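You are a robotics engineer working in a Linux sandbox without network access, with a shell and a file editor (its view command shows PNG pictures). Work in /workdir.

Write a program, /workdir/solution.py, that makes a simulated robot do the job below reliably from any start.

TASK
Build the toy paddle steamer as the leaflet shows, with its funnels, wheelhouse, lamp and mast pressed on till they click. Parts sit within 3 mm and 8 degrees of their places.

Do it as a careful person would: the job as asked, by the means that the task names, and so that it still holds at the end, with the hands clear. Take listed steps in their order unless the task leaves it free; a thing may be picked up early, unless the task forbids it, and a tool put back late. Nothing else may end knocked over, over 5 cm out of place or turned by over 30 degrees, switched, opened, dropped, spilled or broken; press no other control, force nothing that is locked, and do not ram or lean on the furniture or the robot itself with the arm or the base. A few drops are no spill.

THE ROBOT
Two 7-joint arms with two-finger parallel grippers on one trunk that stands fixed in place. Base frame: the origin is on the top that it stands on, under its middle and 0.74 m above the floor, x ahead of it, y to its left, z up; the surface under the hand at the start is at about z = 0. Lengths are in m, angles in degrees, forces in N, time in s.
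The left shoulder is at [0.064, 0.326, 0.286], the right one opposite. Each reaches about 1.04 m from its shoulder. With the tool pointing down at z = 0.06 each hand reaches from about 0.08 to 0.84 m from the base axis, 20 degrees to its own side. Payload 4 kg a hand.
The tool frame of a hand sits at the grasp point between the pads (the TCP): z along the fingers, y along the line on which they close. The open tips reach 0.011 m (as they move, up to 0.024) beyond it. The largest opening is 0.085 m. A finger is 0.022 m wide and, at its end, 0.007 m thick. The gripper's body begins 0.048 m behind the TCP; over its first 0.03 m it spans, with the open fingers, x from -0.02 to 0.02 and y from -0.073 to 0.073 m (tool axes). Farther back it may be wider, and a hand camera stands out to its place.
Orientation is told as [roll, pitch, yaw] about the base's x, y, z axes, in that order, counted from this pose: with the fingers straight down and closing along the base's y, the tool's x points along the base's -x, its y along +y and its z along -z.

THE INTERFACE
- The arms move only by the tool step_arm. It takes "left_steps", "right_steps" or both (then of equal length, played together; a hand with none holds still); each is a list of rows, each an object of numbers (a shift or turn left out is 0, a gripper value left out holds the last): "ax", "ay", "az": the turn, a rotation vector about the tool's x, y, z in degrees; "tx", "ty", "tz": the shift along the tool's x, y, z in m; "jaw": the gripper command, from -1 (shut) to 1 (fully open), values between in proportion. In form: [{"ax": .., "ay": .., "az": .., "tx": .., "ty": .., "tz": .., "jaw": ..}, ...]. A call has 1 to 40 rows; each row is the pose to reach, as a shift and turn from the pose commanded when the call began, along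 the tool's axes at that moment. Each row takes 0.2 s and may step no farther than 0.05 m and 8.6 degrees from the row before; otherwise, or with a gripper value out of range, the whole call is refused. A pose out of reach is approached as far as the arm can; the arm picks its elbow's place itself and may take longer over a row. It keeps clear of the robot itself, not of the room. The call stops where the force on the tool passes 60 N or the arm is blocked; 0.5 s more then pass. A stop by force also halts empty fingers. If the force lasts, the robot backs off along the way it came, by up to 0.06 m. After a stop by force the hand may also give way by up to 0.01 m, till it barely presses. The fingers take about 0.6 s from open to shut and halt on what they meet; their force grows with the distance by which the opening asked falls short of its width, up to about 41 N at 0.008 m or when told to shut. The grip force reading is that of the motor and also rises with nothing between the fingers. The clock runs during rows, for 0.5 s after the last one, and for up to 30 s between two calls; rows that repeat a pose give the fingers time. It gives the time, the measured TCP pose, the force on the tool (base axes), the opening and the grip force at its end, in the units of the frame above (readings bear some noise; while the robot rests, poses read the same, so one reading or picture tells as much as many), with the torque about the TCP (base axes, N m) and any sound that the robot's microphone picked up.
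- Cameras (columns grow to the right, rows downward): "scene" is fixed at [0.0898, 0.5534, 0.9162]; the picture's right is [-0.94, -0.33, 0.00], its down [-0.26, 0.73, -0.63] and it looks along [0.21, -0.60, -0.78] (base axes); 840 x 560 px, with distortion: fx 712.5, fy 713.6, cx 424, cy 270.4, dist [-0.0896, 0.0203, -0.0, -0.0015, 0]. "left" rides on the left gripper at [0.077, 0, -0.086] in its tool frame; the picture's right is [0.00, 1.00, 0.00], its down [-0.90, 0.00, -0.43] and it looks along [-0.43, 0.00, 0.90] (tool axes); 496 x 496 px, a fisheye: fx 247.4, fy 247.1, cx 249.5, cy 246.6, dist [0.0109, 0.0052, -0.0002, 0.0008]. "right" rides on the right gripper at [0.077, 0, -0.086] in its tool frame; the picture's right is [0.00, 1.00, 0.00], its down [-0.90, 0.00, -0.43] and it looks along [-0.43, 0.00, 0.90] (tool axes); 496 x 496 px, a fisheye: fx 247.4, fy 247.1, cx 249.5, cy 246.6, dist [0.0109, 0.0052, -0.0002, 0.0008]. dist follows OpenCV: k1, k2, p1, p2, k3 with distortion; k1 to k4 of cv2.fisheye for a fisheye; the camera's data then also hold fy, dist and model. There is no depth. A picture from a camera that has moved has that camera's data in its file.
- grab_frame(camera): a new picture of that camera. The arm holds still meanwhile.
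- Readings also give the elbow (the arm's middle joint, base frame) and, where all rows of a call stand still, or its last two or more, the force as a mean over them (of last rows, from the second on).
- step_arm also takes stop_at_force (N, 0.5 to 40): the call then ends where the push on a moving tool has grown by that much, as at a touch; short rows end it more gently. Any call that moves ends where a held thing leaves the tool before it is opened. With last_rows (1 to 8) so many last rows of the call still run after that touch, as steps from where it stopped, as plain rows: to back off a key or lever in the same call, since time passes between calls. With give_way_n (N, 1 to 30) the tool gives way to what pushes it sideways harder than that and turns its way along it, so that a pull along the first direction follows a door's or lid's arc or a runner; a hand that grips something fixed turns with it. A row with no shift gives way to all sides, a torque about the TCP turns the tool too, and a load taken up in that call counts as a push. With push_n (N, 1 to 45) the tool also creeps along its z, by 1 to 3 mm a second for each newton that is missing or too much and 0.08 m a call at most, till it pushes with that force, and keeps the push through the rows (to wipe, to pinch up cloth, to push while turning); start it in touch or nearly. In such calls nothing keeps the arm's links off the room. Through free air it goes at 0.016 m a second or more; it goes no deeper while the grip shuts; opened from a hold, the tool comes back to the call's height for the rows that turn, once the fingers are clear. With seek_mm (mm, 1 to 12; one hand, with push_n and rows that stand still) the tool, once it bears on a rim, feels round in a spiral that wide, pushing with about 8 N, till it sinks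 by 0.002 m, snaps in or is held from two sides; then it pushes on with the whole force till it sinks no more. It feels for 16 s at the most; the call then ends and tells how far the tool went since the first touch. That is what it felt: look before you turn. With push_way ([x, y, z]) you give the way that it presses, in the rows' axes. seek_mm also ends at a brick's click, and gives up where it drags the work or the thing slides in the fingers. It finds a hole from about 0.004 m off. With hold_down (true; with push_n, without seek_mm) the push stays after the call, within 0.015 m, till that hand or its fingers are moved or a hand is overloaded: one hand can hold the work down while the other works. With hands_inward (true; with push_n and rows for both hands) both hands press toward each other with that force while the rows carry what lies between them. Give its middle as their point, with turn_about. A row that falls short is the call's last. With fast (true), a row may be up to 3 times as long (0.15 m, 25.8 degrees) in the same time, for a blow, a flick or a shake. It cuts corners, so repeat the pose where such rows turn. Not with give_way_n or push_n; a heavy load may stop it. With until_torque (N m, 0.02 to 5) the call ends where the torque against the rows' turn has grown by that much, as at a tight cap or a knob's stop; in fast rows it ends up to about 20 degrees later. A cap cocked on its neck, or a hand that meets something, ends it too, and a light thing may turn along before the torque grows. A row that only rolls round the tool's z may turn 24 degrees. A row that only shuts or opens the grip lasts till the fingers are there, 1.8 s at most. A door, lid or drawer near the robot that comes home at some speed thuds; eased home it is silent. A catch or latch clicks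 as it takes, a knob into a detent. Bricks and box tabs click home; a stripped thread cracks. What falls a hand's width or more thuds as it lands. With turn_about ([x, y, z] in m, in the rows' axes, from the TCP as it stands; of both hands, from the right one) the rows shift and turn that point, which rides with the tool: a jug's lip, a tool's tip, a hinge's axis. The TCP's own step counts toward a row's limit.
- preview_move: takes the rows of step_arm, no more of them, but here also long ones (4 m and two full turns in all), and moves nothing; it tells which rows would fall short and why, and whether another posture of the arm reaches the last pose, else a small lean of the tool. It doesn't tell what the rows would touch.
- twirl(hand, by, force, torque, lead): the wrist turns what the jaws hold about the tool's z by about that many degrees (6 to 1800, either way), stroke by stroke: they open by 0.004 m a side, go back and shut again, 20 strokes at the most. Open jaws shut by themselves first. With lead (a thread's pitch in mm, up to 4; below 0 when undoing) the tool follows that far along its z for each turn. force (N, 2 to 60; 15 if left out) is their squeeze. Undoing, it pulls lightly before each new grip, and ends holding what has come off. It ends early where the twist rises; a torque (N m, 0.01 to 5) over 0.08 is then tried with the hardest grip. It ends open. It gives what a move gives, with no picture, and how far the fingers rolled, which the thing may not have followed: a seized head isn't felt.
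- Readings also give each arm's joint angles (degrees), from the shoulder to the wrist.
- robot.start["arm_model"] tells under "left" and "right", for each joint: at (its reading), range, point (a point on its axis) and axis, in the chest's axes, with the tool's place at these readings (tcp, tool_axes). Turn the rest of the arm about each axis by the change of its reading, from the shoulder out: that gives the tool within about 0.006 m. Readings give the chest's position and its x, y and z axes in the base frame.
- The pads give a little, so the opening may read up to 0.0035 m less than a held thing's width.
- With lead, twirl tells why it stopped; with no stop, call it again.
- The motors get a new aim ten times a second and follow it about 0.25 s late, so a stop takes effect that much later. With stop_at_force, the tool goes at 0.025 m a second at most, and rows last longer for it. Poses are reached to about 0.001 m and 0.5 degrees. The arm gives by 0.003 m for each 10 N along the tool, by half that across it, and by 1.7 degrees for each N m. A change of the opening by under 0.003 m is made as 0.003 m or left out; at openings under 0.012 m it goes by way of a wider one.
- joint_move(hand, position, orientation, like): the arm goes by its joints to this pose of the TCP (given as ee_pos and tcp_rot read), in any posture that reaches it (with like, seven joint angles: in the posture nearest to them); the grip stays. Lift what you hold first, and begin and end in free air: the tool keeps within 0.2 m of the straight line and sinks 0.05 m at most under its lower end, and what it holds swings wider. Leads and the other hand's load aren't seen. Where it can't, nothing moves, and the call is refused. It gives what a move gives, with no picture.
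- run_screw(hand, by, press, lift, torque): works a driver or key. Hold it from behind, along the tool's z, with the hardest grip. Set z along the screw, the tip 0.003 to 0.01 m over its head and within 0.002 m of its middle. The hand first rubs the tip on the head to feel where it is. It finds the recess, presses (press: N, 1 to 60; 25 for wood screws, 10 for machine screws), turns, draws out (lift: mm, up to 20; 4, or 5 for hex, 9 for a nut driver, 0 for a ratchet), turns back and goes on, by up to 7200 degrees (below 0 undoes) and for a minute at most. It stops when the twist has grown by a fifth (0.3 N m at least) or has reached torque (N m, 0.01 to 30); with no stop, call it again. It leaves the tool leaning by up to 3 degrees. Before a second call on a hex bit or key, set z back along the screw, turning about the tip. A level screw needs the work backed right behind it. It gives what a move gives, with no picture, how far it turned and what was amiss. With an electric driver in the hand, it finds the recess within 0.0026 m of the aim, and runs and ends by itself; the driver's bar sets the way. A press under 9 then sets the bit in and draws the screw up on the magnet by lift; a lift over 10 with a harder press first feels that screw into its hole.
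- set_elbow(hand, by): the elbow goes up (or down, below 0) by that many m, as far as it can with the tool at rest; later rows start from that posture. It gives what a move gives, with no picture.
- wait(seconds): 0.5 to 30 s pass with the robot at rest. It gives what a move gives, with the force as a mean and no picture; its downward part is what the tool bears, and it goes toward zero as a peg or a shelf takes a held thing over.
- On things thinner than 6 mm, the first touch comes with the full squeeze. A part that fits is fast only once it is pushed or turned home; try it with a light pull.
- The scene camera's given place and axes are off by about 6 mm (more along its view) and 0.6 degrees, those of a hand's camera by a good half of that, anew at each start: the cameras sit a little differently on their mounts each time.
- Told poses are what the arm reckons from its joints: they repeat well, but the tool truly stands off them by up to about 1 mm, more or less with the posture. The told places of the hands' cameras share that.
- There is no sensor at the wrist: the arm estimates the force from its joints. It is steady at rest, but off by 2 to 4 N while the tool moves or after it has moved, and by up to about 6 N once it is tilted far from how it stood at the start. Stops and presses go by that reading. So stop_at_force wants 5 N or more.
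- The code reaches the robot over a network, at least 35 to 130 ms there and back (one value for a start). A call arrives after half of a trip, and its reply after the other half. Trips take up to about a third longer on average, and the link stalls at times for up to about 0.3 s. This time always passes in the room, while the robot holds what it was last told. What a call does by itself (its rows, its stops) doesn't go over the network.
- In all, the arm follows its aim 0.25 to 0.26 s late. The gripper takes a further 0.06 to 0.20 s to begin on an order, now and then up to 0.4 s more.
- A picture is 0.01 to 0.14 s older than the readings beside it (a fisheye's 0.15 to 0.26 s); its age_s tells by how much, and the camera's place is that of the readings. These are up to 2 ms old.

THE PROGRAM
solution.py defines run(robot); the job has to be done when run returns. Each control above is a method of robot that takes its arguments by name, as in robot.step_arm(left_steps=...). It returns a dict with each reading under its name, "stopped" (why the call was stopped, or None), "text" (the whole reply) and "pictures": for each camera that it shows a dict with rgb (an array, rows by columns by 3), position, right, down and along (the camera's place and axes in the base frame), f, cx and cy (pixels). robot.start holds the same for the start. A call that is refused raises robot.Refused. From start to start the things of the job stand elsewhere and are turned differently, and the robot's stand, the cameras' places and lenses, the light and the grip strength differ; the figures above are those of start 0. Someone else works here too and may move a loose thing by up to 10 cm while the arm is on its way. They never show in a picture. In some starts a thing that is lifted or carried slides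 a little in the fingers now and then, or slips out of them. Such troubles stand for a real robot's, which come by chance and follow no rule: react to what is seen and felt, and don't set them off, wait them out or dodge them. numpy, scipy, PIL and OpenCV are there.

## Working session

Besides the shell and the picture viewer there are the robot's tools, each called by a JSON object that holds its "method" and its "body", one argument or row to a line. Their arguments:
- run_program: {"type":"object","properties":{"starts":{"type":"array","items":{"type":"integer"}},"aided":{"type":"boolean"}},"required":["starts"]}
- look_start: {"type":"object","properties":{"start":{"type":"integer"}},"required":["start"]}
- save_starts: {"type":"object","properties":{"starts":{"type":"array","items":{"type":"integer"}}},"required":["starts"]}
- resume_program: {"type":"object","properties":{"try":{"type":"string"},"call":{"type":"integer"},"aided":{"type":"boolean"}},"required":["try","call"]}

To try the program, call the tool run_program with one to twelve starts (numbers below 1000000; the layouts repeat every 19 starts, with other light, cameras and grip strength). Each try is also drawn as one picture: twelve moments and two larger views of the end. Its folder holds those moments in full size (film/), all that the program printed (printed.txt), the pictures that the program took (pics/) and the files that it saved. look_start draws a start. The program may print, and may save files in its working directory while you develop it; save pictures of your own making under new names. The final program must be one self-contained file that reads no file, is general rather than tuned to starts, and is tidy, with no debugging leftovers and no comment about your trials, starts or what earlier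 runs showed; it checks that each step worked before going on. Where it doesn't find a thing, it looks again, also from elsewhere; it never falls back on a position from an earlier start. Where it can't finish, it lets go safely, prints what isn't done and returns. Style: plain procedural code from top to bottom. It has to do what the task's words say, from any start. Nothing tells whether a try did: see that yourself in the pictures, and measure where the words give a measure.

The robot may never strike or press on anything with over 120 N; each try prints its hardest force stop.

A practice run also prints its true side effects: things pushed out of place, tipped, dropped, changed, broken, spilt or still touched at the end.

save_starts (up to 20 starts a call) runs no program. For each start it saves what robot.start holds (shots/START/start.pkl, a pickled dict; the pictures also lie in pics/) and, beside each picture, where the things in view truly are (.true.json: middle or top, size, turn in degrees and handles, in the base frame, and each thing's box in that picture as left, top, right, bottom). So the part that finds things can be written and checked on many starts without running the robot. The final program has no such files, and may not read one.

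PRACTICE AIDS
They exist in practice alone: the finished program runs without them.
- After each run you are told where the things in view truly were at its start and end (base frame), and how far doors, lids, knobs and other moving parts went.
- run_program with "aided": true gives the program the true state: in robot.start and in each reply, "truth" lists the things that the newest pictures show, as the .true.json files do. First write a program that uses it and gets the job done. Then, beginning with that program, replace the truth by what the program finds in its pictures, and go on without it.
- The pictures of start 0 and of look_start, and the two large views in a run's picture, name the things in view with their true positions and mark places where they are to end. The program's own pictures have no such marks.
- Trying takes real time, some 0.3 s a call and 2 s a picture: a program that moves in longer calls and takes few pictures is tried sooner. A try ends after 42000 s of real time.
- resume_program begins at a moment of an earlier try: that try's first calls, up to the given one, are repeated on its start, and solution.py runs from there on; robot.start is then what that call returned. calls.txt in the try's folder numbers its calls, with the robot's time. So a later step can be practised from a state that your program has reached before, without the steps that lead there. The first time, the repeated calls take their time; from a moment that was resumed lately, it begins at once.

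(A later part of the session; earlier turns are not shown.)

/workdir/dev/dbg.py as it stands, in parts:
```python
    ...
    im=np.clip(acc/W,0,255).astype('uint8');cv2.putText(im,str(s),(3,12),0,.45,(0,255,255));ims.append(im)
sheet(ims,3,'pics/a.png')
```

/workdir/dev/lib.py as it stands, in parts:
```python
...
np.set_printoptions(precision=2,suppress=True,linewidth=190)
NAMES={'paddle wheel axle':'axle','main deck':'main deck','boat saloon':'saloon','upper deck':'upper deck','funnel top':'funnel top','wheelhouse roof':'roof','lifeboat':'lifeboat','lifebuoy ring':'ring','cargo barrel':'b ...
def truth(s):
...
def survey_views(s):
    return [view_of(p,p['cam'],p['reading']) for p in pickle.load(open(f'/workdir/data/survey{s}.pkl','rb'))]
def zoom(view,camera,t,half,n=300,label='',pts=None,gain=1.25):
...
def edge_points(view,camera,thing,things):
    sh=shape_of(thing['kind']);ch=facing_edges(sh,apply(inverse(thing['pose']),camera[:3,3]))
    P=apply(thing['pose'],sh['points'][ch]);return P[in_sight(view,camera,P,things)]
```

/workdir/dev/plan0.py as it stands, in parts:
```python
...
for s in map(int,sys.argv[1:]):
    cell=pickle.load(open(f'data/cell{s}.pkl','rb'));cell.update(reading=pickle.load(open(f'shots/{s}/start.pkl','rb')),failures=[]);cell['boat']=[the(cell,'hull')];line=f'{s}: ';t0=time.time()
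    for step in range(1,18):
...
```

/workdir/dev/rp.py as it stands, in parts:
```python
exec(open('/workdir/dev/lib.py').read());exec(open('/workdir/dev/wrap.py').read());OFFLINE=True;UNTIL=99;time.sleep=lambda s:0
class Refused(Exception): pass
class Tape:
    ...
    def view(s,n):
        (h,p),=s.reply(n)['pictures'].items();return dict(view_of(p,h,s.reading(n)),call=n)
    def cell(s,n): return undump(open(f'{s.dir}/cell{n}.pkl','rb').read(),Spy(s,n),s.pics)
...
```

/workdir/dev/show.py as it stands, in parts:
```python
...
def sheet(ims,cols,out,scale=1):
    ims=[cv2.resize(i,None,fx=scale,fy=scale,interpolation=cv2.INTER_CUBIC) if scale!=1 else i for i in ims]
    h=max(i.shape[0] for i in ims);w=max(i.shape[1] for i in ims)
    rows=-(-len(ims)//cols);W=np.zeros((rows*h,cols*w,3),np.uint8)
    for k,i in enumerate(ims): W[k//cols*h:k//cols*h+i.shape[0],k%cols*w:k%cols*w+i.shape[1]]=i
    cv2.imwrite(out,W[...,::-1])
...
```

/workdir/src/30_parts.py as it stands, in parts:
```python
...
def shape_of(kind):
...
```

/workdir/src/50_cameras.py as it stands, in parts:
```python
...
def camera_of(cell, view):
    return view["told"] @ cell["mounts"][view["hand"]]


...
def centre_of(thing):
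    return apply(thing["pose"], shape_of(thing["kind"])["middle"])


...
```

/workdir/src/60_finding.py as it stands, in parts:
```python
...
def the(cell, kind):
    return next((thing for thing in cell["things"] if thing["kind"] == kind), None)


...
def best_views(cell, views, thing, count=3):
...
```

```bash
cd /workdir && cat > /tmp/t.py <<'E'
exec(open('/workdir/dev/lib.py').read())
ims=[]
for s,k in ((3,'wheelhouse'),(5,'wheelhouse'),(10,'wheelhouse'),(6,'wheelhouse'),(4,'lamp'),(8,'lamp'),(6,'upper deck'),(10,'saloon'),(17,'saloon'),(11,'saloon'),(12,'main deck'),(18,'barrel')):
    c=pickle.load(open(f'data/cell{s}.pkl','rb'));V=survey_views(s);t=the(c,k)
    v=best_views(c,V,t)[0];cam=camera_of(c,v)
    ims.append(zoom(v,cam,centre_of(t),max(.08,shape_of(k)['radius']*1.2),450,f'{s} {k}',[edge_points(v,cam,q,c['things']) for q in (t,c['board'])],1.1))
sheet(ims,4,'pics/a.png')
E
OMP_NUM_THREADS=1 python /tmp/t.py
```

```text
(no output)
```

View /workdir/pics/a.png

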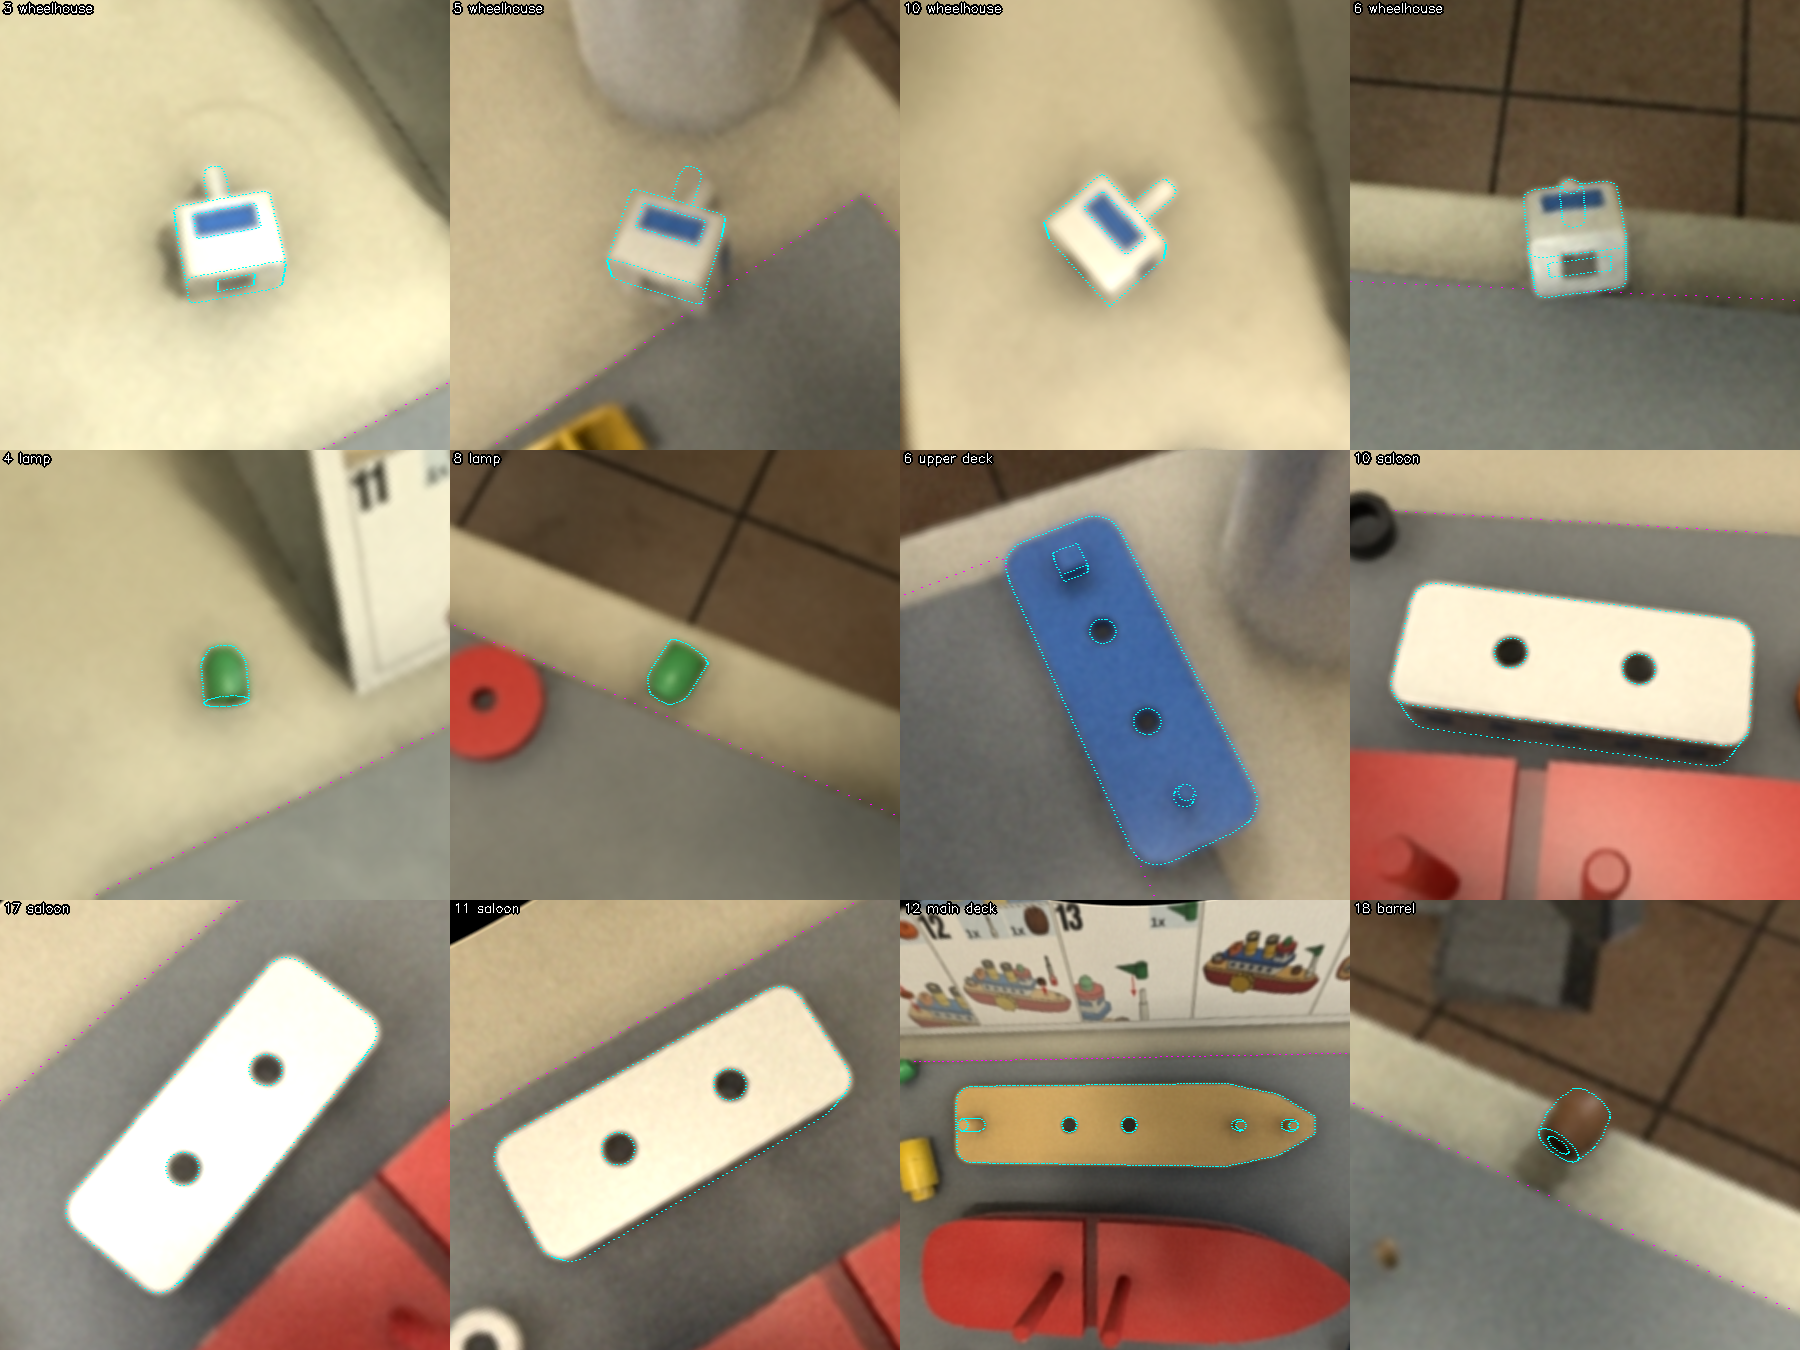

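```bash
cd /workdir && cat > /tmp/t.py <<'E'
exec(open('/workdir/dev/rp.py').read())
T=Tape('012_start0',233);c=T.cell(233);w=c['boat'][9];ims=[]
for n,dz in ((197,.015),(200,.015),(207,0),(209,0),(222,0),(225,0),(245,0),(248,0)):
    v=T.view(n);ims.append(zoom(v,camera_of(c,v),centre_of(w)+dz*Z,.045,380,n))
sheet(ims,4,'pics/a.png')
E
OMP_NUM_THREADS=1 python /tmp/t.py
```

```text
(no output)
```

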